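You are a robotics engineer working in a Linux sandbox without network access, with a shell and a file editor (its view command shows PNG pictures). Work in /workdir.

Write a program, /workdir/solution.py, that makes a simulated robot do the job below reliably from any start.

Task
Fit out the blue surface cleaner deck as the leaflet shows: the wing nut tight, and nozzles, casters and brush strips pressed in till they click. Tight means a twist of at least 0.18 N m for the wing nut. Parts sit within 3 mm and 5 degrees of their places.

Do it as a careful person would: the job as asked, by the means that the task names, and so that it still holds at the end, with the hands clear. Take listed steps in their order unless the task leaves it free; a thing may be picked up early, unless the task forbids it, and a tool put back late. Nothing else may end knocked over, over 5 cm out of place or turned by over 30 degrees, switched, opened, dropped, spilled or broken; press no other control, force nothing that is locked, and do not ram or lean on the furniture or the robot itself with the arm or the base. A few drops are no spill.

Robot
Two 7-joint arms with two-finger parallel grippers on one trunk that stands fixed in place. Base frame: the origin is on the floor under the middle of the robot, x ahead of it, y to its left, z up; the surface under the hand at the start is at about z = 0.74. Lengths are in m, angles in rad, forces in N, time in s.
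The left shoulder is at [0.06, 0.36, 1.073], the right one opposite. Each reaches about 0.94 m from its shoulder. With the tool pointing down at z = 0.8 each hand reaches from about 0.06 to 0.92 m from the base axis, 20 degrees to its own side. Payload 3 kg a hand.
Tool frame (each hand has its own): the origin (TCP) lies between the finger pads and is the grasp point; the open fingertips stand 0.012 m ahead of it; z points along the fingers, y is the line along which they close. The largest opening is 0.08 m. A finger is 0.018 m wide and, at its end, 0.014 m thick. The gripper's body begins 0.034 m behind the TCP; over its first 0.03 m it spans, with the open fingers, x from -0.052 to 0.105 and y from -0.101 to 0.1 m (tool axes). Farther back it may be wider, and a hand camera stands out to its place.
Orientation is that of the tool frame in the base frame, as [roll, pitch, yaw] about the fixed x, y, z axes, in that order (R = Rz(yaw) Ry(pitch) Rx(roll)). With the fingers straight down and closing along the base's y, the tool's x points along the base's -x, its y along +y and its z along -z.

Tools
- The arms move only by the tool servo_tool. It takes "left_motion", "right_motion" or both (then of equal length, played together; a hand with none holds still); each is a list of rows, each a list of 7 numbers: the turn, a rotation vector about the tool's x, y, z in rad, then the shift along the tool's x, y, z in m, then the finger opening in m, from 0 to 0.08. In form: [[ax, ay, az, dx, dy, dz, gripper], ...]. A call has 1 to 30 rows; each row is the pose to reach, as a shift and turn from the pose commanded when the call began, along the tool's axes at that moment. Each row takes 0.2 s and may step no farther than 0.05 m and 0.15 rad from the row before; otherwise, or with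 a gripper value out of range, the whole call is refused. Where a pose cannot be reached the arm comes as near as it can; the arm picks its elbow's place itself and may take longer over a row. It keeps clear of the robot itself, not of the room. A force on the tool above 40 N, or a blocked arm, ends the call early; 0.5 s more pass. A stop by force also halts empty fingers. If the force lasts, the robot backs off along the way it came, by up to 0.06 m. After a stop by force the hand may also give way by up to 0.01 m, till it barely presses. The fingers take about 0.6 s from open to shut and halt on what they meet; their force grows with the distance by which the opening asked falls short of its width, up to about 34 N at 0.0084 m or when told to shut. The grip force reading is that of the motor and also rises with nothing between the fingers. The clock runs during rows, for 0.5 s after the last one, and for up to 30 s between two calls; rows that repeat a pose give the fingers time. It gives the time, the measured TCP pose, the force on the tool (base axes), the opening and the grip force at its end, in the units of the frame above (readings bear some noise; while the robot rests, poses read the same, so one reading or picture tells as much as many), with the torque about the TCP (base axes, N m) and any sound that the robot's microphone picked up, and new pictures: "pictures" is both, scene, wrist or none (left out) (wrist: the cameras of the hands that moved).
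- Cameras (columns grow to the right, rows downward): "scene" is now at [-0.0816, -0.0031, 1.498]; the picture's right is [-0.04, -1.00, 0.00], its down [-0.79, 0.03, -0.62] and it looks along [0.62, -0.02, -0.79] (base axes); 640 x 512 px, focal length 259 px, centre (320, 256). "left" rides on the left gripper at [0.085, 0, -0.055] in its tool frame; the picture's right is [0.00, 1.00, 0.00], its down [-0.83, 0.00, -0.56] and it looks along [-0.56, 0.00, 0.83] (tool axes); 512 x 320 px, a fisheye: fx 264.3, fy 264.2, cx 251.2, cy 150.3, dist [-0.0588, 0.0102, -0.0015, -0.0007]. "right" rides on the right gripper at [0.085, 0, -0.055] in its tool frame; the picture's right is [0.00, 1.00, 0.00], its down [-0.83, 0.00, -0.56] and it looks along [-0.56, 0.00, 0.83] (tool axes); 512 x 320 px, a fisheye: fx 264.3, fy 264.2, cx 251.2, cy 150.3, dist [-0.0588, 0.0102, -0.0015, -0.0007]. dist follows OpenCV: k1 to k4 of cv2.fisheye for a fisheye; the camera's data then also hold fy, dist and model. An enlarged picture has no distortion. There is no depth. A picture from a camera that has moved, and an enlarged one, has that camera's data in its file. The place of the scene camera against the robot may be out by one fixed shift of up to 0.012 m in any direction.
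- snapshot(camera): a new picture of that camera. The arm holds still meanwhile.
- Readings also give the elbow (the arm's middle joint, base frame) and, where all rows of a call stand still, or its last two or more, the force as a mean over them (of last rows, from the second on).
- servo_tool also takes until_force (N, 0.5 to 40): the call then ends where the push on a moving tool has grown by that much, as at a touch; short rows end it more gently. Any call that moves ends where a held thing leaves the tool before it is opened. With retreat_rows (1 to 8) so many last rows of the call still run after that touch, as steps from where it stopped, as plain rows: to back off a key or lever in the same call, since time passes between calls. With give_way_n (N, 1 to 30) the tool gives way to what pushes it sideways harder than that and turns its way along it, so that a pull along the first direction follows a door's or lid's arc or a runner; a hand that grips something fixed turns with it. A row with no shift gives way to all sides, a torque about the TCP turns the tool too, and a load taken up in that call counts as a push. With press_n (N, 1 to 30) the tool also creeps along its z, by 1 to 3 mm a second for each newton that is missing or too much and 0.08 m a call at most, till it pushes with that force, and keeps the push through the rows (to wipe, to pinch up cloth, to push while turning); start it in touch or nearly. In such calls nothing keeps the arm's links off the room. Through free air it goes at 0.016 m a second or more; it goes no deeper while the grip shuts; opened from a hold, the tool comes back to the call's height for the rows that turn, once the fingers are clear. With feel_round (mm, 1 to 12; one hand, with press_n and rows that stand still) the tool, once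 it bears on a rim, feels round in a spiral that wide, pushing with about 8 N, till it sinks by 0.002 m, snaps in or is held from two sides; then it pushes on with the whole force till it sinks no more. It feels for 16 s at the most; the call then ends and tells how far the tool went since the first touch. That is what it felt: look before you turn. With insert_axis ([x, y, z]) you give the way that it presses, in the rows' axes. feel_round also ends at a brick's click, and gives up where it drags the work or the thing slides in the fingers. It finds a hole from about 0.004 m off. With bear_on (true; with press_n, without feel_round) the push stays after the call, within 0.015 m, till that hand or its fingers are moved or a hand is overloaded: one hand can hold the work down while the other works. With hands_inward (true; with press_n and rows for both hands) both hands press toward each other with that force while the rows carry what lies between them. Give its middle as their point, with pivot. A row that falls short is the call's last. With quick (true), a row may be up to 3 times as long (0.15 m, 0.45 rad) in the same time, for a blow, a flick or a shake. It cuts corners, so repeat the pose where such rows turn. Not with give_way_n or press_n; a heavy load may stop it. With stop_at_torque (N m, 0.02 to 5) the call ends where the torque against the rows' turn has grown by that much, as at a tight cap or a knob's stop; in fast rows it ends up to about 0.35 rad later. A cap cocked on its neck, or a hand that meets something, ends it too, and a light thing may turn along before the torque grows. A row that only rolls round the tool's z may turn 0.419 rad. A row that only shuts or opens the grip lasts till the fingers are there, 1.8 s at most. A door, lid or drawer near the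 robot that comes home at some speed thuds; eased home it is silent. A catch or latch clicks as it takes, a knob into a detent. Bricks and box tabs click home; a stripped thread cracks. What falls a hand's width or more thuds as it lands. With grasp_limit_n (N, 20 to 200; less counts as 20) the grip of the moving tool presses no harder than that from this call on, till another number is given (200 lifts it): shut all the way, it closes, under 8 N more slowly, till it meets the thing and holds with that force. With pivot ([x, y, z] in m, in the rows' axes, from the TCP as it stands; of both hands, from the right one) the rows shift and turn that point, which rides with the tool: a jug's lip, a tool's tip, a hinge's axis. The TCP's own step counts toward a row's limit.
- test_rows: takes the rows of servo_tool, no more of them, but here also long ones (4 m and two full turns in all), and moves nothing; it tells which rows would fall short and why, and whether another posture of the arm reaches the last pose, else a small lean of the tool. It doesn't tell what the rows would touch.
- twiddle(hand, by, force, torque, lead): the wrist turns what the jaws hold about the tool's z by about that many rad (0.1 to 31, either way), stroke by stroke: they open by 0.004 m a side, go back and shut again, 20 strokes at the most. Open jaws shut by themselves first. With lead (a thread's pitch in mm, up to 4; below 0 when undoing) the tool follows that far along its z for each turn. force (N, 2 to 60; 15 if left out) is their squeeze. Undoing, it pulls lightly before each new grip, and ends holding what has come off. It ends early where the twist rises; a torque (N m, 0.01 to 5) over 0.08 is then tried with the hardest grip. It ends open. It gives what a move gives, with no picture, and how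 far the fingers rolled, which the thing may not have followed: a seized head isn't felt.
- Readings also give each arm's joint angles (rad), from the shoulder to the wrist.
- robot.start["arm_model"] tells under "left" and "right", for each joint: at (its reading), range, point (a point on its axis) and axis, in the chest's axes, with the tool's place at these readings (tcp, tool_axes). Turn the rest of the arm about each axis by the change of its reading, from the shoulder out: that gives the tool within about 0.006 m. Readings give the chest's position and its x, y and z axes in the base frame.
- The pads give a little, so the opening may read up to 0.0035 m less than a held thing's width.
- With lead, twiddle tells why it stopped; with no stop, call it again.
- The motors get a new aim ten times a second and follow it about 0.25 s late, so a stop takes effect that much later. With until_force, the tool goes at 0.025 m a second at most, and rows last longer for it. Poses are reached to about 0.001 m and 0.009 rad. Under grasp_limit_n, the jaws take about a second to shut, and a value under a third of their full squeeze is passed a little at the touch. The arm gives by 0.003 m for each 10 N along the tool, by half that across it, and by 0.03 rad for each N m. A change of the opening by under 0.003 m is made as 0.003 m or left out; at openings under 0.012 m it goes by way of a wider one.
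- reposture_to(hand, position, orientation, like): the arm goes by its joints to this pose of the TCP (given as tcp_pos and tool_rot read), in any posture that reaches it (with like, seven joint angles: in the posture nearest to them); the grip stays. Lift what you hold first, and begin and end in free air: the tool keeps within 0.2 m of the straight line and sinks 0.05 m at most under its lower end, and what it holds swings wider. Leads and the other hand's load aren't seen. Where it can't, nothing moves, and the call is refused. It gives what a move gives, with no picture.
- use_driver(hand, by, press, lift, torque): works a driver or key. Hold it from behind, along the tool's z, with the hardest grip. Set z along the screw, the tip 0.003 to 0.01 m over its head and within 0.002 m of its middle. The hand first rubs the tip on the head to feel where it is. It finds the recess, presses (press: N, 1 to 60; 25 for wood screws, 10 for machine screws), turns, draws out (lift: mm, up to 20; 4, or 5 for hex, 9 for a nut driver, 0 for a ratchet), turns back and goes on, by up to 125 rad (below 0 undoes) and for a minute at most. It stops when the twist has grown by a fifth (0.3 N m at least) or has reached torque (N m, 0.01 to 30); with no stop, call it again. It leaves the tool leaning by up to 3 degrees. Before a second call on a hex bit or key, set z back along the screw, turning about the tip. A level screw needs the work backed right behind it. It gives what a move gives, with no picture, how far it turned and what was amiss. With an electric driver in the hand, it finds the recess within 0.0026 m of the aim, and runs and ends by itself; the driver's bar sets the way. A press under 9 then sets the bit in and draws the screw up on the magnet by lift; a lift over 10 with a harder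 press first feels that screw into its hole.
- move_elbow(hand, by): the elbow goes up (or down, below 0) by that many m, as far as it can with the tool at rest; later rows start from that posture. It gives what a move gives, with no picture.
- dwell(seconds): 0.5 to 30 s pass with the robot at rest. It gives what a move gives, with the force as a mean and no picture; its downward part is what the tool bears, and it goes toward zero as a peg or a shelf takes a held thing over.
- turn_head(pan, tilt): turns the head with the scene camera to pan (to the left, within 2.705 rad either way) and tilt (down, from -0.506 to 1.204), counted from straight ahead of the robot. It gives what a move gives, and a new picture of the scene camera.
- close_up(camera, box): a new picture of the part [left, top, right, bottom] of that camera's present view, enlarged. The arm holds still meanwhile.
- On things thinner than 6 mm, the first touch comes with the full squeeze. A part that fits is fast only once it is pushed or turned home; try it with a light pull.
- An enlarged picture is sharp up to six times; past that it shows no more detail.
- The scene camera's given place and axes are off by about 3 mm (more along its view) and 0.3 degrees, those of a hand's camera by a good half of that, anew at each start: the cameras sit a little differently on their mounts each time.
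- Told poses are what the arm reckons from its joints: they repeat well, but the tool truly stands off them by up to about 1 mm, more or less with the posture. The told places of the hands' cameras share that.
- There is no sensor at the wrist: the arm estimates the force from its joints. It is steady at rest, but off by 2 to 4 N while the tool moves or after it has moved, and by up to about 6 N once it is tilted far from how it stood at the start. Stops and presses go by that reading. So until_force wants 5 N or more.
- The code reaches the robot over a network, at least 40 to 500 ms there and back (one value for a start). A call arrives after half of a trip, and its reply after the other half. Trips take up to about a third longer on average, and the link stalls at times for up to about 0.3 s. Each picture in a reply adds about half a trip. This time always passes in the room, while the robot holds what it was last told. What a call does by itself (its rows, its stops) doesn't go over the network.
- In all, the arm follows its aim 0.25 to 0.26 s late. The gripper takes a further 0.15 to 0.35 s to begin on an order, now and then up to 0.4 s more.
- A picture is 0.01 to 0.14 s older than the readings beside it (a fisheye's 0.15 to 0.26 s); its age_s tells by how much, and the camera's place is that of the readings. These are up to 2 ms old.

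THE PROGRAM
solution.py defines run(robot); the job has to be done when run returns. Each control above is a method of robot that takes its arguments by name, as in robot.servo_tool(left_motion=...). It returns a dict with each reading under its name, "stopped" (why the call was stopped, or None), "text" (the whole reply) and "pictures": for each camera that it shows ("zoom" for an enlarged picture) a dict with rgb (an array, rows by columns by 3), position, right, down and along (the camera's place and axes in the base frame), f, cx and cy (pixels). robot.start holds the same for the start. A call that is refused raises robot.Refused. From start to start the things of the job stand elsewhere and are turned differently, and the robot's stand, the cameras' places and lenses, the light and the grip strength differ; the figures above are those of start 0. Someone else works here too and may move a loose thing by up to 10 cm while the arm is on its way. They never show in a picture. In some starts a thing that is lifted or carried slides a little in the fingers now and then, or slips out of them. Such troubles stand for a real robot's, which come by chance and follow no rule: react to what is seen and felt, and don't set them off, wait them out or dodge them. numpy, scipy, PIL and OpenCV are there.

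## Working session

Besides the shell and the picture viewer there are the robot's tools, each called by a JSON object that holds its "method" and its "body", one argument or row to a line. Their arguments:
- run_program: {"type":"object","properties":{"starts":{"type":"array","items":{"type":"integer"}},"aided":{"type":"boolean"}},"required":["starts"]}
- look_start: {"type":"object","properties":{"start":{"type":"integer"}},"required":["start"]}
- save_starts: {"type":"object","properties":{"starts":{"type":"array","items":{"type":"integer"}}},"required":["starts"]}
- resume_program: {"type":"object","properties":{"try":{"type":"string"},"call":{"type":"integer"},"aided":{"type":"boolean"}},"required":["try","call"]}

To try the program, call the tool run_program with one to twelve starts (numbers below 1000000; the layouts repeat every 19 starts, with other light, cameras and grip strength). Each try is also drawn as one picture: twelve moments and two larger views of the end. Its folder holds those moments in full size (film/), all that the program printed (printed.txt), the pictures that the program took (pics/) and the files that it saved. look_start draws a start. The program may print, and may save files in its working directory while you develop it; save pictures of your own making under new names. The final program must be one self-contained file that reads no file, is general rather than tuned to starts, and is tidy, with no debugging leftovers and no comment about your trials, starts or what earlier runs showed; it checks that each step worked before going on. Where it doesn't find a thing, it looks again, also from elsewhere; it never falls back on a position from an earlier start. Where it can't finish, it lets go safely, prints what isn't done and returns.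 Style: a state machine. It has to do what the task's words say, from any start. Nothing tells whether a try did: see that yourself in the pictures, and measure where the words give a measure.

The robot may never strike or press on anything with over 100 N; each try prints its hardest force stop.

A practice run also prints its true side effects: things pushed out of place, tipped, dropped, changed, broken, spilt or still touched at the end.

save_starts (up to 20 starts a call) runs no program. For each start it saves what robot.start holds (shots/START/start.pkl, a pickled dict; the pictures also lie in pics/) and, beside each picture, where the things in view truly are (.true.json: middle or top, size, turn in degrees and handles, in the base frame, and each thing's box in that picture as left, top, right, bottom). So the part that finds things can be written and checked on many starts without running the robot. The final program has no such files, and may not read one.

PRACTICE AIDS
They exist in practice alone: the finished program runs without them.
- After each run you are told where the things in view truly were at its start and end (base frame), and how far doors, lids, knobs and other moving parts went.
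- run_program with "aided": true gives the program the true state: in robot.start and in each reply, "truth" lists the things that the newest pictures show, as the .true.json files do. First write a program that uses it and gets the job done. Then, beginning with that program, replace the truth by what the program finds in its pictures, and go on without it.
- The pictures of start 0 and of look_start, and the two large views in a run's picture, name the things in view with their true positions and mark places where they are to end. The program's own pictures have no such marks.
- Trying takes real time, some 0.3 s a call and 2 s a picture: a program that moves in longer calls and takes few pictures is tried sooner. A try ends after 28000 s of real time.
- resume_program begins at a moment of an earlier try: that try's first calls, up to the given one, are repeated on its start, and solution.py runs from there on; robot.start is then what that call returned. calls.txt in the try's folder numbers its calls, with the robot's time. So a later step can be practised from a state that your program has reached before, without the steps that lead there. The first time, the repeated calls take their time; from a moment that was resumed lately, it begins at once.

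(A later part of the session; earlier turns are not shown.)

```bash
cd /workdir; cat dev/p8_bench.py
```

```text
# ---------------------------------------------------------------- what is known of the bench

PARTS = {"bearing": 1, "bar": 1, "nut": 1, "nozzle": 2, "caster": 4, "strip": 4}
LOOK_ALIKES = (("block",), ("strip",), ("caster", "bearing"), ("bar", "nut"), ("nozzle",))


def symmetric_turns(period):
    return [turn(Z, k * period * DEG) for k in range(360 // period)]


class Bench:
    """The things on the bench, as far as the pictures have shown them."""

    def __init__(self, rig):
        self.rig, self.things, self.deck = rig, [], None
        self.hints, self.footprint = [], []

    def every(self, *kinds):
        return [thing for thing in self.things if thing.kind in kinds]

    def loose(self, *kinds):
        return [thing for thing in self.every(*kinds or PARTS) if not thing.fitted]

    def lacks(self, *kinds):
        return any(len(self.every(kind)) < PARTS.get(kind, 1) for kind in kinds)

    def add(self, kind, pose):
        thing = Thing(kind, pose)
        self.things.append(thing)
        self.footprint += [thing.centre[:2]] if kind in PARTS else list(carry(pose, thing.shape.corners)[:, :2])
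        return thing

    def forget(self, thing):
        if thing in self.things:
            self.things.remove(thing)

    def room(self, *but):
        return Room(TABLE, [thing.cloud() for thing in self.things if thing not in but])

    def view(self, hand, point, radius, *but):
        """An enlarged picture; it knows what stands in the way."""
        view = self.rig.look(hand, point, radius)
        view.screens = self.rig.screens() + [(thing.shape, thing.pose) for thing in self.things if thing not in but
                                             and (thing.fitted or thing.kind in ("deck", "block", "leaflet"))]
        return view

    def head_view(self, picture, point, radius):
        whole = View(picture, camera_pose(picture))
        zoom = self.rig.enlarge("scene", whole.project(point), radius * whole.scale(point) * np.array([1, 0.8]))
        return View(zoom, whole.pose, self.rig.screens())

    def find_deck(self, pan, tilt):
        """Finds the deck roughly with the head's camera, and the leaflets that stand in a row behind it."""
        picture = self.rig.call("turn_head", pan=pan, tilt=tilt)["pictures"]["scene"]
        whole, looks = View(picture, camera_pose(picture)), LOOKS["deck"]
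        for pixel, area in whole.blobs(looks.colour, TABLE + looks.mark[2]):
            point = whole.on_level(pixel, TABLE + looks.mark[2])
            if not self.deck and looks.areas[0] / 2 < area < looks.areas[1] and norm(point[:2]) < 1.1:
                view = self.head_view(picture, point, 0.4)
                fit = looks.search(view, view.project(point), [TABLE], 0.06)
                if fit.merit > looks.least:
                    self.deck = self.add("deck", fit.pose)
        for aside in (0, 0.66) if self.deck else ():
            point = self.deck.pose[:3, 3] + [0.29, aside, LOOKS["leaflet"].mark[2]]
            view = self.head_view(picture, point, 0.48)
            fit = LOOKS["leaflet"].search(view, view.project(point), [TABLE], 0.14)
            if fit.merit > LOOKS["leaflet"].least:
                self.add("leaflet", fit.pose)

    def refit(self, thing, views, slack):
        """Fits a known thing anew, and tells whether it showed well enough for that."""
        looks = LOOKS[thing.kind]
        fit = looks.settle(thing.pose, views, slack)
        if fit.merit > looks.least:
            thing.pose = fit.pose
        return fit.merit > looks.least

    def confirm(self, hand, thing):
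        """Fits a loose part anew from close by; tells whether it is still there."""
        looks, view = LOOKS[thing.kind], self.view(hand, thing.centre, min(thing.shape.radius, 0.1) + 0.02)
        fit, pixel = looks.settle(thing.pose, [view], 6 * MM), view.project(carry(thing.pose, looks.mark))
        if fit.merit < 0.75 and thing.shape.radius < 0.06:
            other = looks.search(view, pixel, self.floors(view, pixel), 0.01)
            fit = other if other.merit > fit.merit + 0.08 else fit
        if fit.score < 0.4 or looks.paint_share(fit.pose, view)[0] < 0.2:
            return False
        thing.pose = fit.pose
        return True

    def measure_deck(self, hand):
        """Fits the deck from above.  Its x is to be the long side of the key, and points to the right if it can."""
        deck, looks = self.deck, LOOKS["deck"]
        view = self.view(hand, deck.centre, 0.21)
        fit = looks.search(view, view.project(carry(deck.pose, looks.mark)), [TABLE], 0.03)
        if fit.merit < looks.least:
            raise Setback("the deck does not show from above")
        poses = sorted((fit.pose @ quarter for quarter in symmetric_turns(90)), key=lambda pose: pose[1, 0])
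        view = self.view(hand, carry(fit.pose, (0, 0, 0.07)), 0.04, deck)
        fits = [Fit(SHAPES["spindle"], pose, [view], [0.002] * 3 + [3 * MM, 3 * MM, 0.3 * MM], (4, 2, 1, 0.5))
                for pose in poses[:2]]
        deck.pose = poses[int(fits[1].score > fits[0].score + 0.05)]

    def floors(self, view, pixel):
        """The heights of what a thing at that pixel may rest on."""
        floors = [TABLE]
        for thing in self.every("block", "deck"):
            height, half = (22, (70, 110)) if thing.kind == "block" else (DECK_FLOOR, (120, 120))
            local = carry(inverse(thing.pose), view.on_level(pixel, TABLE + (height + 12) * MM))
            if np.all(np.abs(local[:2]) < np.array(half) * MM):
                floors.append(TABLE + height * MM)
        return floors

    def plausible(self, kind, fit):
        """Whether a fit is good, and leaves the deck and the other things their room."""
        shape = SHAPES[kind]
        if fit.merit < LOOKS[kind].least or fit.seen < (0.7 if shape.radius > 0.06 else 0.4):
            return False
        if kind == "strip" and LOOKS[kind].spill(fit.pose, fit.matches[0].view) > 0.2:
            return False
        for thing in self.things:
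            if thing.kind != "clutter":
                local = carry(inverse(thing.pose) @ fit.pose, shape.cloud[::len(shape.cloud) // 300 + 1])
                inside = np.any([solid.holds(local, 1.5 * MM * (-1 if thing.kind == kind else 1)) for solid in thing.shape.solids], axis=0)
                if inside.mean() > (0.2 if thing.kind in ("block", kind) else 0.04):
                    return False
        return True

    def identify(self, hand, wide, pixel, kinds):
        """Tells what a patch of colour belongs to, from enlarged pictures of it."""
        point, floors, found = wide.on_level(pixel, TABLE + 0.015), self.floors(wide, pixel), []
        close = self.view(hand, point, 0.055) if kinds[-1] in ("bearing", "nut", "nozzle") else None
        for kind in kinds:
            looks, shape = LOOKS[kind], SHAPES[kind]
            if shape.radius < 0.06:
                fit = looks.search(close, close.project(point), floors, 0.016)
            else:
                fit = looks.search(wide, pixel, floors, 0.012 if close else 0.06)
                if fit.merit > 0.7 * looks.least:
                    view = self.view(hand, carry(fit.pose, shape.centre), shape.radius + 0.025)
                    view.known = wide.known
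                    fit = looks.search(view, view.project(carry(fit.pose, looks.mark)), floors, 0.012 if close else 0.035)
            if self.plausible(kind, fit):
                found.append((fit.merit - looks.least, kind, fit.pose))
            elif fit.merit > 0.7 * looks.least and all(norm(point - hint) > 0.06 for hint in self.hints):
                self.hints.append(point)
        if found:
            self.add(*max(found, key=lambda option: option[0])[1:])

    def peer(self, hand, point, kind):
        """Looks for a part by its outline alone, for in deep shade its colour does not show."""
        view = self.view(hand, point, 0.1)
        fit = LOOKS[kind].search(view, view.project(point), [TABLE], 0.08)
        if self.plausible(kind, fit):
            self.add(kind, fit.pose)

    def unexplained(self, view, colour, areas):
        """The middle pixels of the patches of a colour that belong to nothing known."""
        known = [(thing.shape, thing.pose) for thing in self.things if thing.kind == "leaflet" or colour == "white"
                 or thing.kind in LOOKS and LOOKS[thing.kind].colour == colour]
        skip = np.any([view.outline(shape, pose, 7 * MM) for shape, pose in known + self.rig.screens()], axis=0)
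        for thing in self.every("deck", "block") if colour == "black" else ():
            skip |= view.outline(thing.shape, thing.pose, 12 * MM)
        for pixel, area in view.blobs(colour, TABLE + 0.015, skip):
            point = view.on_level(pixel, TABLE + 0.015)
            if areas[0] < area < areas[1] and np.all(np.abs(point - self.deck.centre - 0.05 * X)[:2] < (0.3, 0.6)):
                yield pixel

    def notice(self, hand):
        """Brings the list of things up to date with all that a hand camera shows."""
        wide = self.view(hand, carry(self.rig.camera(hand), 0.3 * Z), 1)
        for leaflet in self.every("leaflet"):
            self.refit(leaflet, [wide], 0.016)
        for thing in self.loose(*PARTS, "block"):
            share, count = LOOKS[thing.kind].paint_share(thing.pose, wide)
            if count > len(thing.shape.paint) / 4 and share < 0.1:
                looks = LOOKS[thing.kind]
                fit = looks.settle(thing.pose, [self.view(hand, thing.centre, thing.shape.radius + 0.03)], 6 * MM)
                if fit.seen > 0.7 and fit.merit < 0.7 * looks.least:
                    self.forget(thing)
        for kinds in LOOK_ALIKES:
            tried = []
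            areas = min(LOOKS[kind].areas[0] for kind in kinds), max(LOOKS[kind].areas[1] for kind in kinds)
            while len(tried) < 12 and self.lacks(*kinds):
                wide.known = [(thing.shape, thing.pose) for thing in self.things]
                fresh = [pixel for pixel in self.unexplained(wide, LOOKS[kinds[0]].colour, areas)
                         if all(norm(pixel - old) > 6 for old in tried)]
                if not fresh:
                    break
                tried.append(fresh[0])
                self.identify(hand, wide, fresh[0], kinds)
        for pixel in self.unexplained(wide, "white", (600 * MM ** 2, 4000 * MM ** 2)):
            point = wide.on_level(pixel, TABLE + 0.015)
            if self.room().gap(point[None], 0.06) > 0.04:
                self.things.append(Thing("clutter", shift(*point[:2], TABLE)))

    def free_spots(self, hand, away):
        """Places on the bench, among the things that were found on it, the roomiest and handiest first."""
        hull = ConvexHull(self.footprint)
        grid = cuboid(*(np.arange(low, high, 0.01) for low, high in zip(hull.min_bound, hull.max_bound)), (TABLE,))
        grid = grid[(grid[:, :2] @ hull.equations[:, :2].T + hull.equations[:, 2]).max(axis=1) < -0.015]
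        room = np.min([cKDTree(thing.cloud()[:, :2]).query(grid[:, :2])[0] - 0.02 * (thing.kind in ("deck", "leaflet"))
                       for thing in self.things], axis=0)
        merit = (np.minimum(room, 0.08) - 0.08 * norm(grid - [0.5, 0.15 * self.rig.arms[hand].side, TABLE])
                 + np.minimum(norm(grid - away), 0.1))
        spots = []
        for spot in grid[np.argsort(-merit)][:1500]:
            if all(norm(spot - other) > 0.05 for other in spots):
                spots.append(spot)
        return spots[:16]


# ---------------------------------------------------------------- getting about

GATE = TABLE + 0.24


class Pilot:
    """Takes a hand and its load from place to place, clear of everything.

    It keeps a list of the poses at which a hand has failed, so that they are not planned again.
    """

    def __init__(self, rig, bench):
        self.rig, self.bench, self.failed = rig, bench, []

    def meeting_point(self):
        return [np.clip(self.bench.deck.centre[0] - 0.06, 0.45, 0.56), 0, GATE]

    def room(self, hand):
        rig, other = self.rig, OTHER[hand]
        clouds = [thing.cloud() for thing in self.bench.things]
        clouds.append(carry(rig.tool(other), hand_cloud(round(rig.width(other) / MM))))
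        if other in rig.loads:
            clouds.append(carry(rig.load_pose(other), rig.loads[other].thing.shape.cloud))
        return Room(TABLE, clouds)

    def clearance(self, hand, room, tool):
        clearance, load = room.hand_room(tool, self.rig.width(hand)), self.rig.loads.get(hand)
        if load:
            cloud = carry(tool @ inverse(load.grip.pose), load.thing.shape.cloud[::4])
            clearance = min(clearance, room.gap(cloud) - 2 * MM, cloud[:, 2].min() - TABLE)
        return clearance

    def follow(self, hand, room, start, joints, goal, margin=-0.02):
        """The posture at the end of the straight way to the goal, if that is clear and within reach."""
        distance, angle = gap_between(start, goal)
        count = int(max(distance / 0.02, angle / 0.15)) + 1
        least = min(self.clearance(hand, room, start), self.clearance(hand, room, goal), 7 * MM) - 1.5 * MM
        for k in range(1, count + 1):
            tool = blend(start, goal, k / count)
            (joints,), (reached,) = self.rig.arms[hand].track(joints[None], tool, margin)
            if not reached or self.clearance(hand, room, tool) < least:
                return None
        return joints

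    def gates(self, hand, room, pose, joints, margin=-0.02):
        """Ways from the pose out into free air: the poses on the way, and the posture at the last one."""
        home = unit((self.rig.arms[hand].shoulder - pose[:3, 3]) * [1, 1, 0])
        for higher, back, pull in itertools.product((0, 0.08), (0, 0.08), (0, 0.06, 0.13, 0.22)):
            corner = backed(pose, back)
            gate = shift(*pull * home) @ raised(corner, max(GATE - corner[2, 3], 0) + higher)
            posture = self.follow(hand, room, pose, joints, corner, margin)
            if posture is not None and self.clearance(hand, room, gate) > 0.018:
                posture = self.follow(hand, room, corner, posture, gate, margin)
                if posture is not None:
                    yield [corner, gate][not back:], posture

    def swing_clear(self, hand, room, start, end):
        """Whether the arm can go from one posture to the other by its joints."""
        arm, other = self.rig.arms[hand], OTHER[hand]
        postures = np.linspace(start, end, int(np.abs(end - start).max() / 0.07) + 3)
        tools = arm.chain(postures)[2]
        apart = cKDTree(link_points(self.rig.arms[other], self.rig.joints(other))).query(link_points(arm, postures))[0]
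        return (tools[:, 2, 3].min() > GATE - 0.07 and apart.min() > min(2 * LINK_RADIUS, apart[[0, -1]].min() - 0.01)
                and room.arm_clear(arm, postures[1:-1]).all()
                and all(self.clearance(hand, room, tool) > 0.012 for tool in tools))

    def vias(self, hand, start, end):
        """Easy postures high over the bench, ever farther from the middle of the direct way."""
        arm, spread = self.rig.arms[hand], np.linspace(0.15, 1, 4000)[:, None]
        postures = (start + end) / 2 + spread * np.random.default_rng(0).standard_normal((len(spread), 7))
        offset = arm.chain(postures)[2][:, :3, 3] - [0.5, 0.1 * arm.side, GATE + 0.12]
        good = np.all(np.abs(offset) < (0.2, 0.45, 0.12), axis=1) & (arm.room(postures) > 0.2) & (arm.strain(postures) < 2)
        return postures[good][:60]

    def rest(self, hand):
        """The pose and posture in which an arm waits, out of the other's way."""
        arm = self.rig.arms[hand]
        pose = shift(0.3, 0.68 * arm.side, TABLE + 0.34) @ DOWN
        postures = arm.postures(pose)
        return pose, postures[arm.strain(postures).argmin()]

    def travel(self, hand, pose, joints):
        if OTHER[hand] not in self.rig.loads:
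            self.park(OTHER[hand])
        self.failed.append((hand, pose))
        self.go(hand, pose, joints)
        self.failed.pop()

    def go(self, hand, pose, joints):
        rig, arm = self.rig, self.rig.arms[hand]
        room, here, now = self.room(hand), rig.tool(hand), rig.joints(hand)
        if gap_between(here, pose)[0] < 0.15:
            posture = self.follow(hand, room, here, now, pose)
            if posture is not None and np.abs(posture - joints).max() < 0.5:
                return rig.glide(hand, pose)
        outs = list(self.gates(hand, room, here, now)) or list(self.gates(hand, room, here, now, -0.6))
        ins = list(self.gates(hand, room, pose, joints))
        pairs = sorted(itertools.product(range(len(outs)), range(len(ins))), key=sum)
        routes = itertools.chain(((a, b, []) for a, b in pairs[:30]),
                                 ((a, b, [via]) for a, b in pairs[:3] for via in self.vias(hand, outs[a][1], ins[b][1])))
        for a, b, vias in routes:
            (way_out, first), (way_in, last) = outs[a], ins[b]
            postures = [first, *vias, last]
            if all(self.swing_clear(hand, room, *ends) for ends in zip(postures, postures[1:])):
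                if gap_between(here, way_out[-1])[0] > 5 * MM:
                    rig.glide(hand, *way_out)
                for via in vias:
                    rig.swing_to(hand, arm.chain(via)[2], via)
                rig.swing_to(hand, way_in[-1], last)
                return rig.glide(hand, *way_in[-2::-1], pose)
        raise Setback(f"the {hand} arm finds no clear way")

    def park(self, hand):
        pose, joints = self.rest(hand)
        if gap_between(self.rig.tool(hand), pose)[0] > 0.03:
            self.go(hand, pose, joints)

    def aim(self, point, eye):
        """Brings the camera of a free hand to about that eye, looking at the point; tells which hand it is."""
        rig, room, options = self.rig, self.bench.room(), []
        for pull in (0, 0.1, 0.2):
            for hand in (hand for hand in HANDS if hand not in rig.loads):
                arm = rig.arms[hand]
                at = eye + pull * unit((arm.shoulder - eye) * [1, 1, 0])
                for roll in symmetric_turns(30):
                    tool = shift(*at) @ swing(-Z, unit(point - at)) @ roll @ DOWN @ inverse(rig.mount[hand])
                    postures = arm.postures(tool)
                    if len(postures) and room.hand_room(tool, OPEN) > 0.012:
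                        costs = arm.strain(postures) + 0.05 * np.sum((postures - rig.joints(hand)) ** 2, axis=1)
                        costs += 99 * ~room.arm_clear(arm, postures) - 1.5 * arm.side * (point - self.bench.deck.centre)[1]
                        options.append((costs.min(), hand, tool, postures[costs.argmin()]))
            for cost, hand, tool, joints in sorted(options, key=lambda option: option[0])[:1]:
                if cost < 8:
                    self.travel(hand, tool, joints)
                    if rig.opening[hand] < OPEN:
                        rig.stay(hand, opening=OPEN)
                    return hand
        return None
```

```bash
cd /workdir; cat dev/p9_job.py
```

```text
# ---------------------------------------------------------------- the job

PITCH, NUT_TRAVEL = 1 * MM, 6.8 * MM
MOST_SETBACKS = 12


class Step:
    """One part to fit: its seat and its mate in the frame of the thing that takes it.

    It fits again after a turn by period; entry is the height over the seat at which it meets its mate.
    """

    def __init__(self, kind, host, seat, period, entry, mate, mate_pose):
        self.kind, self.host, self.seat, self.period = kind, host, seat, period
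        self.entry, self.mate, self.mate_pose = entry * MM, mate, mate_pose
        self.clicks, self.thing = kind in ("nozzle", "caster", "strip"), None


def leaflet_steps(deck):
    """The steps in the leaflet's order; of like parts, those that sit far from the robot come first."""
    far_first = lambda turns, point: sorted(turns, key=lambda pose: -carry(deck @ pose, point)[0])
    steps = [Step(kind, "deck", shift(z=height * MM), period, 89 - height, "spindle", np.eye(4))
             for kind, height, period in (("bearing", 52, 15), ("bar", 61, 180), ("nut", 77, 15))]
    for end in (shift(0.092), shift(-0.092)):
        steps.append(Step("nozzle", "bar", raised(end, 0.018), 15, 13, "bar end", end))
    for lug in far_first(LUGS, X):
        socket = shift(*carry(lug, X * SOCKET_RADIUS * MM))
        steps.append(Step("caster", "deck", raised(socket, SOCKET_TOP * MM), 360, 18, "socket", socket))
    for quarter in far_first(symmetric_turns(90), X):
        steps.append(Step("strip", "deck", raised(quarter, 0.069), 360, 11, "deck", np.eye(4)))
    return steps


class Job:
    """The state machine.  Each state is a method that does its work, checks it and returns the next state."""

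    def __init__(self, robot):
        self.rig = Rig(robot)
        self.bench = Bench(self.rig)
        self.pilot = Pilot(self.rig, self.bench)
        self.steps, self.step, self.setbacks = [], None, 0
        self.thing, self.visit, self.handover, self.aside = None, None, None, False
        self.viewpoints, self.hints_left, self.lay = [], 0, None

    def run(self, state=None):
        state = state or self.prepare
        while state:
            try:
                state = state()
            except (Setback, self.rig.robot.Refused) as trouble:
                print(f"{state.__name__}: {trouble}")
                self.setbacks += 1
                state = self.recover if self.setbacks <= MOST_SETBACKS else self.give_up

    # ------------------------------------------------------------ helpers

    @property
    def hand(self):
        """The hand that holds something."""
        return next(iter(self.rig.loads), None)

    def host(self, step):
        return self.bench.deck if step.host == "deck" else next(s.thing for s in self.steps if s.kind == step.host)

    def planner(self, thing, *but):
        step, held = self.step, thing not in self.bench.things
        seats = [self.host(step).pose @ step.seat @ spin for spin in symmetric_turns(step.period)]
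        return Planner(self.pilot, self.bench.room(thing, *but), thing.kind, seats, step.entry + 0.018, held)

    def plan_search(self, *points):
        """Lists what to look at, and from where: these points first, then all the bench, then under the deck."""
        deck = self.bench.deck.pose[:3, 3]
        self.viewpoints, self.hints_left = [(point, point + 0.33 * Z) for point in points], 4
        for ahead, aside in ((-0.13, -0.3), (0.17, -0.3), (-0.12, 0.12), (0.05, 0.36), (0.12, 0.05), (0.03, -0.42)):
            point = deck + [ahead, aside, 0]
            self.viewpoints.append((point, point + 0.42 * Z))
        for angle in np.array([180, -90, 90, -20, 20]) * DEG:
            out, up = (0.34, 0.14) if abs(angle) > 1 else (0.25, 0.27)
            self.viewpoints.append((deck + 0.12 * heading(angle), deck + out * heading(angle) + up * Z))

    def look_for(self, thing):
        """Drops what is known of a thing, and looks anew where it was last."""
        self.bench.forget(thing)
        self.plan_search(thing.centre * [1, 1, 0] + TABLE * Z)
        self.look_on()

    def take(self, hand, thing, grip):
        """Shuts the fingers, and checks by their width that they hold the thing."""
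        self.rig.stay(hand, opening=0)
        if not -5 * MM < self.rig.width(hand) - grip.width < 3 * MM:
            return False
        self.bench.forget(thing)
        self.rig.loads[hand] = Load(thing, grip.moved_to(inverse(thing.pose) @ self.rig.tool(hand)), self.rig.width(hand))
        return True

    def let_go(self, hand, opening, back=0.045):
        """Opens the fingers and draws the hand back along them."""
        rig = self.rig
        if hand in rig.loads:
            pose, thing = rig.load_pose(hand), rig.loads.pop(hand).thing
            if not rig.loads:
                thing.pose = pose
                self.bench.things.append(thing)
        rig.stay(hand, opening=opening)
        rig.glide(hand, backed(rig.tool(hand), 0.015), backed(rig.tool(hand), back), step=0.02)

    def measure_load(self, hand, eyes=None):
        """Finds how the part sits between the pads; tells how far it has slid."""
        load, tool, before = self.rig.loads[hand], self.rig.tool(hand), self.rig.load_pose(hand)
        shape = load.thing.shape
        views = [self.bench.view(eye, carry(before, shape.centre), min(shape.radius, 0.09) + 0.012)
                 for eye in eyes or [hand]]
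        fit = LOOKS[load.thing.kind].in_grip(views, tool, inverse(load.grip.pose))
        if fit.score < 0.25:
            self.aside = True
            raise Setback(f"the {load.thing.kind} does not show as it should in the {hand} hand")
        load.grip = load.grip.moved_to(inverse(fit.pose) @ tool)
        distance, angle = gap_between(before @ shift(*shape.centre), fit.pose @ shift(*shape.centre))
        return distance > 4 * MM or angle > 8 * DEG

    def sight_seat(self, hand, seat):
        """The seat as it shows from the hand that hovers over it."""
        step, host = self.step, self.host(self.step)
        mate, shape = host.pose @ step.mate_pose, SHAPES[step.mate]
        point = carry(seat, SHAPES[step.kind].centre * [1, 1, 0])
        view = self.bench.view(hand, point + 0.012 * Z, 0.1 if step.kind == "strip" else 0.04, host)
        fit = Fit(shape, mate, [view], [0.002, 0.002, 0.005, 3 * MM, 3 * MM, 0.3 * MM], (4, 2, 1, 0.7))
        if fit.score < (0.2 if step.kind == "strip" else 0.35) or sum(match.shown for match in fit.matches) < 60:
            return seat
        change = shift(*(carry(fit.pose @ inverse(mate), point) - point) * [1, 1, 0])
        if step.kind == "bearing":
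            host.pose = change @ host.pose
        return change @ seat

    def height_over(self, hand, seat):
        centre = SHAPES[self.step.kind].centre
        return (carry(self.rig.load_pose(hand), centre) - carry(seat, centre))[2]

    def press(self, hand, force, **options):
        down = self.rig.tool(hand)[:3, :3].T @ -Z
        self.rig.stay(hand, 6, press_n=force, insert_axis=down.tolist(), **options)

    def insert(self, hand, seat):
        """Lowers the part onto its mate and presses it home; tells whether it got there."""
        rig, step, grip, clicks = self.rig, self.step, self.rig.loads[hand].grip, self.rig.clicks
        low = {"nut": NUT_TRAVEL + 2 * MM, "caster": 5 * MM, "nozzle": 6 * MM, "strip": 6 * MM}.get(step.kind, 2 * MM)
        rig.glide(hand, raised(seat, step.entry + 4 * MM) @ grip.pose, step=0.01, rest=2)
        for _ in range(3):
            height = self.height_over(hand, seat)
            rig.glide(hand, raised(rig.tool(hand), -height - 2 * MM), until_force=7)
            if self.height_over(hand, seat) > low:
                self.press(hand, 9)
            if self.height_over(hand, seat) < low:
                break
            self.press(hand, 10, feel_round=4)
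        if self.height_over(hand, seat) > low:
            return False
        for force in (14, 19, 24, 30) if step.clicks else (8,):
            self.press(hand, force)
            if rig.clicks > clicks:
                return self.height_over(hand, seat) < 3 * MM
        return not step.clicks

    def sits(self, hand, thing):
        """Whether a close look shows a fitted part in its place."""
        view = self.bench.view(hand, thing.centre, min(thing.shape.radius, 0.1) + 0.015, thing)
        if thing.kind == "strip":
            return LOOKS["strip"].paint_share(thing.pose, view)[0] > 0.5
        fit = Fit(thing.shape, thing.pose, [view], [0.02, 0.02, 0.1, MM, MM, 3 * MM], (4, 2, 1))
        distance, angle = gap_between(fit.pose, thing.pose)
        if fit.score > 0.3 and distance < 3.5 * MM and thing.kind in ("bar", "nut"):
            thing.pose = thing.pose @ turn(Z, yaw_of(inverse(thing.pose) @ fit.pose))
        return fit.score > 0.3 and distance < 3.5 * MM

    def stroke(self, hand, angle, pace, torque):
        """Takes the nut and turns it on; tells whether the twist grew by that torque."""
        tool, count = self.rig.tool(hand), int(angle / pace) + 1
        poses = [tool @ turn(Z, a) @ shift(z=PITCH * a / (2 * np.pi)) for a in np.linspace(0, angle, count + 1)]
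        stopped = self.rig.play(hand, poses + poses[-1:], 0, stop_at_torque=torque)["stopped"]
        if not 10 * MM < self.rig.width(hand) < 22 * MM or (stopped and "torque" not in stopped):
            self.let_go(hand, 0.052)
            raise Setback("the fingers do not hold the wing nut by its hub")
        return bool(stopped)

    # ------------------------------------------------------------ states

    def prepare(self):
        for hand in HANDS:
            self.rig.calibrate(hand)
        return self.find_deck

    def find_deck(self):
        for hand in HANDS:
            self.pilot.park(hand)
        for pan, tilt in ((0, 0.87), (0.4, 0.8), (-0.4, 0.8), (0, 0.6)):
            if not self.bench.deck:
                self.bench.find_deck(pan, tilt)
        if not self.bench.deck:
            return self.give_up
        above = self.bench.deck.pose[:3, 3] - 0.02 * self.setbacks * X
        hand = self.pilot.aim(self.bench.deck.pose[:3, 3], above + 0.42 * Z)
        if not hand:
            return self.give_up
        self.bench.measure_deck(hand)
        self.steps = leaflet_steps(self.bench.deck.pose)
        self.bench.notice(hand)
        self.plan_search()
        return self.survey

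    def survey(self):
        """Looks over the bench until all parts are found."""
        if not (self.bench.lacks(*PARTS, "block") and self.viewpoints):
            return self.next_step
        self.look_on()
        return self.survey

    def look_on(self):
        bench = self.bench
        bench.hints = [hint for hint in bench.hints if all(norm(hint - thing.cloud()).min() > 0.02 for thing in bench.loose())]
        if bench.hints and len(self.viewpoints) <= 5 and self.hints_left:
            self.hints_left -= 1
            point = bench.hints.pop(0)
            eye = point + 0.3 * Z + 0.1 * unit((point - bench.deck.centre) * [1, 1, 0])
        else:
            point, eye = self.viewpoints.pop(0)
        hand = self.pilot.aim(point, eye)
        if hand:
            bench.notice(hand)
            if eye[2] < TABLE + 0.28 and not bench.every("bearing"):
                bench.peer(hand, point, "bearing")

    def next_step(self):
        self.step = next((step for step in self.steps if not step.thing), None)
        self.setbacks, self.pilot.failed = 0, []
        if not self.step:
            return self.final_check
        self.plan_search()
        return self.choose

    def search(self):
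        """Looks on until a part of the kind that is needed shows."""
        if not self.viewpoints:
            return self.give_up
        self.look_on()
        return self.choose

    def choose(self):
        """Picks the part, the hand and the grip that get it to its seat most easily."""
        things, limit = self.bench.loose(self.step.kind), 12
        if not things:
            return self.search
        self.visit, self.aside = None, False
        for thing in things:
            planner = self.planner(thing)
            pick, limit = planner.best_pick(planner.picks(thing.pose), limit)
            if pick:
                self.thing, self.visit = thing, pick
        return self.pick if self.visit else self.make_room

    def make_room(self):
        """No part of the kind can go to its seat from where it lies: one of them, or what hems it in, is moved."""
        things, self.aside = self.bench.loose(self.step.kind), True
        for find in (Planner.picks, Planner.tight_picks):
            options = [(pick, thing) for thing in things for pick in find(self.planner(thing), thing.pose)]
            if options:
                self.visit, self.thing = min(options, key=lambda option: option[0].cost)
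                return self.pick
        return self.give_up

    def pick(self):
        rig, bench, thing, visit, hand = self.rig, self.bench, self.thing, self.visit, self.visit.hand
        self.pilot.travel(hand, visit.hover, visit.joints)
        if rig.opening[hand] < OPEN and bench.room().hand_room(visit.hover, OPEN) > 0:
            rig.stay(hand, opening=OPEN)
        if not bench.confirm(hand, thing):
            self.look_for(thing)
            raise Setback(f"the {thing.kind} is not where it was")
        tool, room = thing.pose @ visit.grip.pose, bench.room(thing)
        distance, angle = gap_between(tool, visit.tool)
        tool = frame((turn(Z, yaw_of(tool @ inverse(visit.tool))) @ visit.tool)[:3, :3], [*tool[:2, 3], visit.tool[2, 3]])
        if distance > 0.012 or angle > 12 * DEG or room.hand_room(tool, visit.opening, visit.grip.width) < -1.2 * MM:
            raise Setback(f"the {thing.kind} lies otherwise than it seemed")
        self.pilot.failed.append((hand, visit.hover))
        rig.glide(hand, backed(tool, 0.05), backed(tool, 0.022), opening=visit.opening, rest=3)
        if rig.glide(hand, tool, until_force=10) > 2.5 * MM or not self.take(hand, thing, visit.grip):
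            self.let_go(hand, visit.opening, HOVER)
            raise Setback(f"the fingers did not get hold of the {thing.kind}")
        self.pilot.failed.pop()
        self.lay, tool = thing.pose, rig.tool(hand)
        up = 0.024 if self.pilot.clearance(hand, room, raised(tool, 0.024)) > 0 else 0.002
        rig.glide(hand, raised(tool, up), raised(backed(tool, HOVER - up), up), step=0.015)
        return self.lay_down if self.aside else self.route

    def route(self):
        """Decides what the hand that holds the part does with it."""
        load = self.rig.loads[self.hand]
        onward = self.planner(load.thing).onward(self.hand, load.grip)
        if isinstance(onward, Handover):
            self.handover = onward
            return self.hand_over
        self.visit = onward
        return self.seat if onward else self.lay_down

    def hand_over(self):
        rig, giver, taker = self.rig, self.handover.giver, self.handover.taker
        load = rig.loads[giver.hand]
        self.pilot.travel(giver.hand, giver.tool, giver.joints)
        if rig.opening[taker.hand] < OPEN:
            rig.stay(taker.hand, opening=OPEN)
        self.pilot.travel(taker.hand, taker.hover, taker.joints)
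        if self.measure_load(giver.hand, HANDS) or Planner.between_hands(load.grip, taker.grip) < -3 * MM:
            self.pilot.park(taker.hand)
            raise Setback(f"the {load.thing.kind} has slid in the fingers")
        shape, before = load.thing.shape, rig.load_pose(giver.hand)
        view = self.bench.view(taker.hand, carry(before, shape.centre), shape.radius + 0.012)
        load.thing.pose = Fit(shape, before, [view], [0.02] * 3 + [1.5 * MM] * 3, (3, 1.5, 0.7)).pose
        tool = load.thing.pose @ taker.grip.pose
        rig.glide(taker.hand, backed(tool, 0.03), opening=taker.opening, rest=3)
        if rig.glide(taker.hand, tool, until_force=10) > 2.5 * MM or not self.take(taker.hand, load.thing, taker.grip):
            self.let_go(taker.hand, taker.opening, 0.08)
            self.pilot.park(taker.hand)
            raise Setback(f"the {taker.hand} hand did not get hold of the {load.thing.kind}")
        self.let_go(giver.hand, giver.opening, 0.08)
        self.pilot.park(giver.hand)
        self.measure_load(taker.hand)
        return self.route

    def lay_down(self):
        """Puts the load on a free spot of the bench, if it can one from which it can be fitted."""
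        rig, hand = self.rig, self.hand
        load = rig.loads[hand]
        planner, spots = self.planner(load.thing), self.bench.free_spots(hand, self.lay[:3, 3])
        visits = list(itertools.islice(planner.layings(hand, load.grip, self.lay, spots), 12))
        if not visits:
            raise Setback(f"there is no room to lay the {load.thing.kind} down")
        good = (visit for visit in visits if load.thing.kind != self.step.kind
                or planner.best_pick(planner.picks(visit.part), 8)[0])
        visit = next(good, visits[0])
        self.pilot.travel(hand, visit.hover, visit.joints)
        rig.glide(hand, raised(visit.tool, 0.015))
        rig.glide(hand, raised(visit.tool, -0.001), until_force=6)
        self.let_go(hand, visit.opening, HOVER)
        self.look_for(load.thing)
        self.setbacks += 1
        return self.choose

    def seat(self):
        rig, visit, hand = self.rig, self.visit, self.hand
        thing = rig.loads[hand].thing
        self.pilot.travel(hand, visit.hover, visit.joints)
        if self.measure_load(hand):
            raise Setback(f"the {thing.kind} has slid in the fingers")
        seat = self.sight_seat(hand, visit.part)
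        if not self.insert(hand, seat):
            rig.glide(hand, raised(rig.tool(hand), self.step.entry + 0.015 - self.height_over(hand, seat)), until_force=15)
            raise Setback(f"the {thing.kind} did not go home")
        if thing.kind == "nut":
            seat = raised(seat, self.height_over(hand, seat))
        self.let_go(hand, visit.opening)
        thing.pose, thing.fitted = seat, True
        if not self.sits(hand, thing):
            self.look_for(thing)
            raise Setback(f"the {thing.kind} does not show in its place")
        if thing.kind == "nut":
            return self.tighten
        self.step.thing = thing
        print(f"{thing.kind} fitted")
        return self.next_step

    def tighten(self):
        """Turns the wing nut down in half turns until the twist rises, and tries that twist once more."""
        rig, nut = self.rig, next(thing for thing in self.bench.every("nut") if thing.fitted)
        planner, options = self.planner(nut), []
        for hand, half in itertools.product(HANDS, symmetric_turns(180)):
            grip = half @ shift(z=0.0162) @ DOWN
            found = planner.posture(hand, [backed(nut.pose @ grip, HOVER), nut.pose @ grip])
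            if found:
                moves = np.abs(found[1] - rig.joints(hand)).max()
                options.append((found[0] + 0.2 * moves + 3 * (rig.arms[hand].roll_room(found[1]) < 1.6), hand, grip, found[1]))
        if not options:
            return self.give_up
        _, hand, grip, joints = min(options, key=lambda option: option[0])
        self.pilot.travel(hand, backed(nut.pose @ grip, HOVER), joints)
        rig.stay(hand, opening=0.052)
        view = self.bench.view(hand, nut.centre, 0.035, nut)
        fits = [Fit(nut.shape, nut.pose @ turn(Z, k * np.pi / 6), [view], [0.005, 0.005, 0.2, 2 * MM, 2 * MM, 0.5 * MM],
                    (4, 2, 1, 0.6)) for k in range(-3, 3)]
        nut.pose = max(fits, key=lambda fit: fit.score).pose
        nut.pose = shift(*nut.pose[:3, 3]) @ turn(Z, yaw_of(nut.pose))
        rig.glide(hand, backed(nut.pose @ grip, 0.025))
        if rig.glide(hand, nut.pose @ grip, until_force=10) > 2.5 * MM:
            self.let_go(hand, 0.052)
            raise Setback("the fingers do not get round the wing nut")
        middle = nut.pose[:3, 3]
        for _ in range(24):
            astray = (middle - rig.tool(hand)[:3, 3]) * [1, 1, 0]
            if norm(astray) > MM:
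                rig.glide(hand, shift(*astray) @ rig.tool(hand))
            tight = self.stroke(hand, np.clip(rig.arms[hand].roll_room(rig.joints(hand)) - 0.8, 0.3, 4.4), 0.41, 0.5)
            if tight:
                rig.stay(hand, opening=0.022)
                tight = self.stroke(hand, 0.6, 0.08, 0.4)
            nut.pose = rig.tool(hand) @ inverse(grip)
            if tight:
                break
            rig.play(hand, [rig.tool(hand) @ turn(Z, -k * np.pi / 8) for k in range(9)], 0.052)
        self.let_go(hand, 0.052)
        nut.pose = shift(*nut.pose[:2, 3], TABLE + self.step.seat[2, 3]) @ turn(Z, yaw_of(nut.pose))
        if not (tight and self.sits(hand, nut)):
            raise Setback("the wing nut is not down and tight")
        self.sits(hand, self.steps[1].thing)
        self.step.thing = nut
        print("nut fitted and tight")
        return self.next_step

    def recover(self):
        """Takes stock after a setback."""
        rig = self.rig
        for hand, load in list(rig.loads.items()):
            if rig.width(hand) < min(load.width / 2, 4 * MM):
                below = rig.load_pose(hand)[:3, 3] * [1, 1, 0] + TABLE * Z
                del rig.loads[hand]
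                self.plan_search(below)
        if not self.step:
            return self.survey if self.steps else self.find_deck
        if self.step.kind == "nut" and any(nut.fitted for nut in self.bench.every("nut")):
            return self.tighten
        if not self.hand:
            return self.choose
        if self.aside or self.setbacks % 4 == 0:
            return self.lay_down
        self.measure_load(self.hand)
        return self.route

    def final_check(self):
        """Looks at the whole deck once more."""
        deck = self.bench.deck.pose[:3, 3]
        hand = self.pilot.aim(deck, deck + 0.42 * Z)
        view = self.bench.view(hand, self.bench.deck.centre, 0.21)
        for step in self.steps[2:]:
            share, count = LOOKS[step.kind].paint_share(step.thing.pose, view)
            if count > 10 and share < 0.3:
                print(f"a {step.kind} no longer shows in its place")
        return self.finish

    def give_up(self):
        return self.finish

    def finish(self):
        missing = [step.kind for step in self.steps if not step.thing] if self.steps else list(PARTS)
        print("not done: " + ", ".join(missing) if missing else "all parts are fitted")
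        self.setbacks = MOST_SETBACKS
        try:
            for hand in HANDS:
                self.pilot.park(hand)
        except (Setback, self.rig.robot.Refused) as trouble:
            print(trouble)


def run(robot):
    Job(robot).run()
```

```bash
cd /workdir; cat dev/log.py dev/off.py lg.sh ll.sh vs.py dev/ed.py dev/feas3.py
```

```text
# ================================================================ development layer
import pickle,time,base64,zlib,sys,traceback
np.set_printoptions(precision=3,suppress=True,linewidth=200)
LOG=open('log.txt','w',buffering=1); N=dict(calls=0,pics=0,t0=time.time())
def log(*a): print('%4d %5.0f'%(N['calls'],time.time()-N['t0']),*a,file=LOG)
_print=print
def print(*a,**k):
    _print(*a,**k)
    if 'file' not in k: log('##',*a)
def draw(view,items):
    im=view.rgb[:,:,::-1].copy()
    for k,(shape,pose) in enumerate(items):
        sh=shape.visible(carry(inverse(pose),view.eye)); P=carry(pose,shape.points[sh]); P=P[view.shows(P,shape)]
        for u,v in view.project(P): cv2.circle(im,(int(round(u*16)),int(round(v*16))),10,[(0,255,255),(255,0,255),(255,255,0)][k%3],-1,cv2.LINE_AA,4)
    return im
NAMES={id(s):k for k,s in SHAPES.items()}
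FITS=[]; VIEWS=[]
def flush():
    for n,v in VIEWS:
        best={}
        for f,shape in FITS:
            if any(m.view is v for m in f.matches):
                q=getattr(f,'merit',f.score)
                if id(shape) not in best or q>best[id(shape)][0]: best[id(shape)]=(q,f,shape)
        B=sorted(best.values(),key=lambda b:-b[0])[:2]
        im=draw(v,[(b[2],b[1].pose) for b in B]); txt=' '.join('%s %.2f/%.2f/%.2f'%(NAMES.get(id(b[2])),b[0],b[1].score,b[1].seen) for b in B)
        cv2.putText(im,'%d %s'%(n,txt),(3,16),0,.55,(255,255,255),3); cv2.putText(im,'%d %s'%(n,txt),(3,16),0,.55,(0,0,0),1)
        cv2.imwrite('v%04d.jpg'%n,im); log('     view',n,txt,*[carry(b[1].pose,b[2].centre).round(4) for b in B[:1]])
        pickle.dump(dict(f=v.f,cx=v.middle[0]+.5,cy=v.middle[1]+.5,pose=v.pose,png=cv2.imencode('.png',v.rgb)[1],screens=[(NAMES.get(id(s)) or s.opening,p) for s,p in v.screens],fits=[(NAMES.get(id(b[2])),b[1].pose) for b in B]),open('v%04d.pkl'%n,'wb'))
    FITS.clear(); VIEWS.clear()
def wrap(cls,name):
    def deco(g):
        f=getattr(cls,name); w=lambda *a,**k:g(f,*a,**k); w.__name__=name; setattr(cls,name,w)
    return deco
_hs=hand_shape
def hand_shape(o): s=_hs(o); s.opening=o; return s
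@wrap(Fit,'__init__')
def _(f,s,shape,*a,**k): f(s,shape,*a,**k); FITS.append((s,shape))
@wrap(Bench,'view')
def _(f,s,*a): v=f(s,*a); VIEWS.append((N['calls'],v)); return v
@wrap(Bench,'head_view')
def _(f,s,*a): v=f(s,*a); VIEWS.append((N['calls'],v)); return v
@wrap(Bench,'add')
def _(f,s,k,p): t=f(s,k,p); log('   + ',k,t.centre,'yaw %.0f'%(yaw_of(p)/DEG),'z',p[2,:3].round(1)); return t
@wrap(Bench,'forget')
def _(f,s,t): log('   - ',t.kind,t.centre); f(s,t)
@wrap(Rig,'call')
def _(f,s,c,**k):
    if c!='close_up': flush()
    t=s.reading['clock']; N['calls']+=1
    try: return f(s,c,**k)
    except s.robot.Refused as e: log('     REFUSED',c,e); raise
    finally:
        r=s.reading
        if c not in('close_up','turn_head'):
            o={a:b for a,b in k.items() if 'motion' not in a and a not in('position','orientation','like','hand','insert_axis')}
            h=k.get('hand') or ('left' if 'left_motion' in k else 'right')
            extra=[l[:150] for l in r.get('text','').split('\n') if l and not l.startswith(('left_','right_','left joints','right joints','chest','head','clock','stops so')) and not (r['stopped'] and l.startswith('stopped in'))]
            log('      ',c[:5],h[0],o or '','dt %.1f'%(r['clock']-t),np.array(r[h+'_tcp_pos']).round(4).tolist(),'F',r[h+'_ft_force'],'Tz',r[h+'_ft_torque'][2],'w',r[h+'_grip_width'],'j7',r[h+'_joint angles'][6],(r['stopped'] or '')[:95],*extra)
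@wrap(Job,'height_over')
def _(f,s,h,seat):
    d=inverse(seat)@s.rig.load_pose(h); z=f(s,h,seat); log('     over %.1f'%(z/MM),(d[:2,3]/MM).round(1),(rotvec_of(d)/DEG).round(1)); return z
@wrap(Job,'measure_load')
def _(f,s,h,*a):
    A=s.rig.load_pose(h); T=inverse(s.rig.tool(h)); r=f(s,h,*a); B=s.rig.load_pose(h); c=s.rig.loads[h].thing.shape.centre
    log('     in hand',((carry(T@B,c)-carry(T@A,c))/MM).round(1),(rotvec_of(T@B@inverse(T@A))/DEG).round(1)); return r
@wrap(Job,'sight_seat')
def _(f,s,h,seat): r=f(s,h,seat); log('     seat moved',((r-seat)[:3,3]/MM).round(1)); return r
@wrap(Pilot,'aim')
def _(f,s,p,e): r=f(s,p,e); log('   aim',(p-s.bench.deck.pose[:3,3]).round(2),r); return r
class P(pickle.Pickler):
    def persistent_id(s,o):
        if isinstance(o,Shape): return NAMES[id(o)]
        if type(o).__name__=='Robot': return 'robot'
    def reducer_override(s,o):
        if type(o).__name__ in CLS and not isinstance(o,type): return (list,(),None,iter(['@obj',type(o).__name__,o.__dict__]))
        return NotImplemented
CLS=('Job','Rig','Bench','Pilot','Thing','Load','Grip','Visit','Handover','Step','Arm','Shove')
def revive(o,seen):
    if id(o) in seen: return seen[id(o)]
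    if isinstance(o,list) and o and isinstance(o[0],str) and o[0]=='@obj':
        r=seen[id(o)]=object.__new__(globals()[o[1]]); r.__dict__.update({k:revive(v,seen) for k,v in o[2].items()}); return r
    if isinstance(o,list): r=seen[id(o)]=[]; r.extend(revive(v,seen) for v in o); return r
    if isinstance(o,dict): r=seen[id(o)]={}; r.update({k:revive(v,seen) for k,v in o.items()}); return r
    return o
def thaw(data,robot):
    import io
    U=type('U',(pickle.Unpickler,),dict(persistent_load=lambda s,p:robot if p=='robot' else SHAPES[p]))
    return revive(U(io.BytesIO(data)).load(),{})
STATES='prepare find_deck survey next_step search choose make_room pick route hand_over lay_down seat tighten recover final_check give_up finish shove'.split()
def state_wrap(name):
    def g(f,s):
        flush(); v=s.visit; info=''
        if name in('pick','seat','shove'): info=(s.thing.kind,v.hand,'tilt %.0f'%(tilt_of(v.tool)/DEG),'cost %.1f'%v.cost,'at',v.tool[:3,3].round(3).tolist(),'spot',(v.grip.spot/MM).round().tolist(),'w %.0f'%(v.grip.width/MM),'aside' if s.aside else '')
        if name=='hand_over': info=('cost %.1f'%s.handover.cost,'spot',(s.handover.taker.grip.spot/MM).round().tolist(),'w %.0f'%(s.handover.taker.grip.width/MM))
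        log('==',name,*info)
        s.rig.reading={k:x for k,x in s.rig.reading.items() if k not in('pictures','truth')}
        s.rig.lenses={c:dict(p,rgb=np.zeros(p['rgb'].shape[:2]+(0,))) for c,p in s.rig.lenses.items()}
        import os; fn='s%04d_%s.pkl'%(N['calls'],name)
        while os.path.exists(fn): fn=fn[:-4]+'2.pkl'
        P(open(fn,'wb')).dump(s)
        if name in STOP: return None
        try: return f(s)
        finally: flush()
    if hasattr(Job,name): wrap(Job,name)(g)
for name in STATES: state_wrap(name)
STOP=(); RESUME=None
def run(robot):
    try: run2(robot)
    except Exception as e:
        log(traceback.format_exc()); tb=[f for f in traceback.extract_tb(e.__traceback__) if f.name not in('_','g','<lambda>')]
        _print('CRASH',repr(e)[:150],[(f.name,f.lineno) for f in tb[-3:]],tb[-1].line[:120])
def run2(robot):
    if RESUME:
        N['calls'],name,data=RESUME; job=thaw(zlib.decompress(base64.b64decode(data)),robot); job.run(getattr(job,name))
    else: job=Job(robot); job.run()
    log('end clock',job.rig.reading['clock'])
import glob,os,sys,pickle,time
_cwd=os.getcwd(); os.makedirs('/tmp/off',exist_ok=True); os.chdir('/tmp/off')
for _f in sorted(glob.glob('/workdir/dev/p[0-9]*.py')): exec(compile(open(_f).read(),_f,'exec'))
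_src=open('/workdir/dev/log.py').read()
exec(_src[:_src.index('@wrap(Fit')]); exec(_src[_src.index('class P('):_src.index('STATES=')])
print=_print; os.chdir(_cwd); sys.path.insert(0,'/workdir')
from mont import mont
class Robot:
    class Refused(Exception): pass
def state(run,n):
    f=sorted(glob.glob(f'/workdir/runs/{run}*/s{n:04d}_*.pkl' if isinstance(n,int) else f'/workdir/runs/{run}*/s{n}*.pkl'),key=len)[0]; return thaw(open(f,'rb').read(),Robot())
def getview(run,n):
    d=pickle.load(open(glob.glob(f'/workdir/runs/{run}*/v{n:04d}.pkl')[0],'rb')); d['rgb']=cv2.imdecode(d['png'],1)
    v=View(d,d['pose'],[(SHAPES[s] if isinstance(s,str) else hand_shape(s),p) for s,p in d['screens']]); v.fits=d['fits']; return v
#!/bin/bash
# lg.sh RUN [from-call] [to-call] : brief log
awk -v a=${2:-0} -v b=${3:-99999} '$1>=a && $1<=b' /workdir/runs/$1*/log.txt | grep -E "== (pick|hand_over|seat|lay_down|make_room|search|shove|tighten|give_up)|##|Error" | cut -c1-150 | sed 's/  */ /g'
#!/bin/bash
awk -v a=${2:-0} -v b=${3:-99999} '$1>=a && $1<=b' /workdir/runs/$1*/log.txt | sed "s/[a-z]* joints allow.*]//" | cut -c1-5,12-190 | sed 's/  */ /g'
import sys,glob,cv2,os
from mont import mont
run=sys.argv[1]; F=sorted(glob.glob(f'/workdir/runs/{run}*/v*.jpg'))
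ims=[cv2.imread(min(F,key=lambda f:abs(int(f[-8:-4])-int(n)))) for n in sys.argv[2:]]
ims=[cv2.resize(i,(512,512)) for i in ims]; mont(ims,'/workdir/v/a.png',min(4,len(ims)),.7 if len(ims)>2 else 1)
import os; os.chdir('/workdir/dev')
def sub(f,a,b,n=1):
    import glob; f=glob.glob(f+'*.py')[0] if not f.endswith('.py') else f
    s=open(f).read(); assert s.count(a)>=1,(f,a); assert n==0 or s.count(a)==1,('many',f,a); open(f,'w').write(s.replace(a,b))
exec(open('/workdir/dev/off.py').read()); exec(open('/workdir/dev/truthworld.py').read())
TR=pickle.load(open('/workdir/dev/truths.pkl','rb'))
def job_for(l):
    j=state('029_start0','0123_choose'); b=j.bench; j.pilot.failed=[]; b.things=[]; b.footprint=[]
    for t in TR[l]:
        if t['name']=='leaflet': b.add('leaflet',shift(*t['centre'][:2],.74)@turn(Z,(t['yaw']+90)*DEG)@shift(-.096))
        elif thing_of(t): th=thing_of(t); b.add(th.kind,th.pose)
    b.deck=b.every('deck')[0]; j.steps=leaflet_steps(b.deck.pose); return j
def fit(j,t): t.pose=j.host(j.step).pose@j.step.seat; t.fitted=True; j.step.thing=t
if __name__=='__main__' and len(sys.argv)>1 and sys.argv[1]!='x':
  for l in map(int,sys.argv[1:]):
    j=job_for(l); out=[]; t0=time.time()
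    for j.step in j.steps:
        j.pilot.failed=[]; t1=time.time(); s=j.choose()
        if s.__name__=='pick':
            o=j.planner(j.thing).onward(j.visit.hand,j.visit.grip); out.append('%s%s%.0f'%(j.step.kind[:3],'H' if isinstance(o,Handover) else 'S',o.cost+j.visit.cost))
        else:
            s=j.make_room()
            if s.__name__=='pick': out.append('%s[aside %.0f]'%(j.step.kind.upper(),j.visit.cost))
            else: out.append(j.step.kind.upper()+'!!'); j.thing=j.bench.loose(j.step.kind)[0]
        if time.time()-t1>10: out[-1]+='(%.0fs)'%(time.time()-t1)
        fit(j,j.thing)
    print(l,*out,'%.0fs'%(time.time()-t0),flush=True)
```

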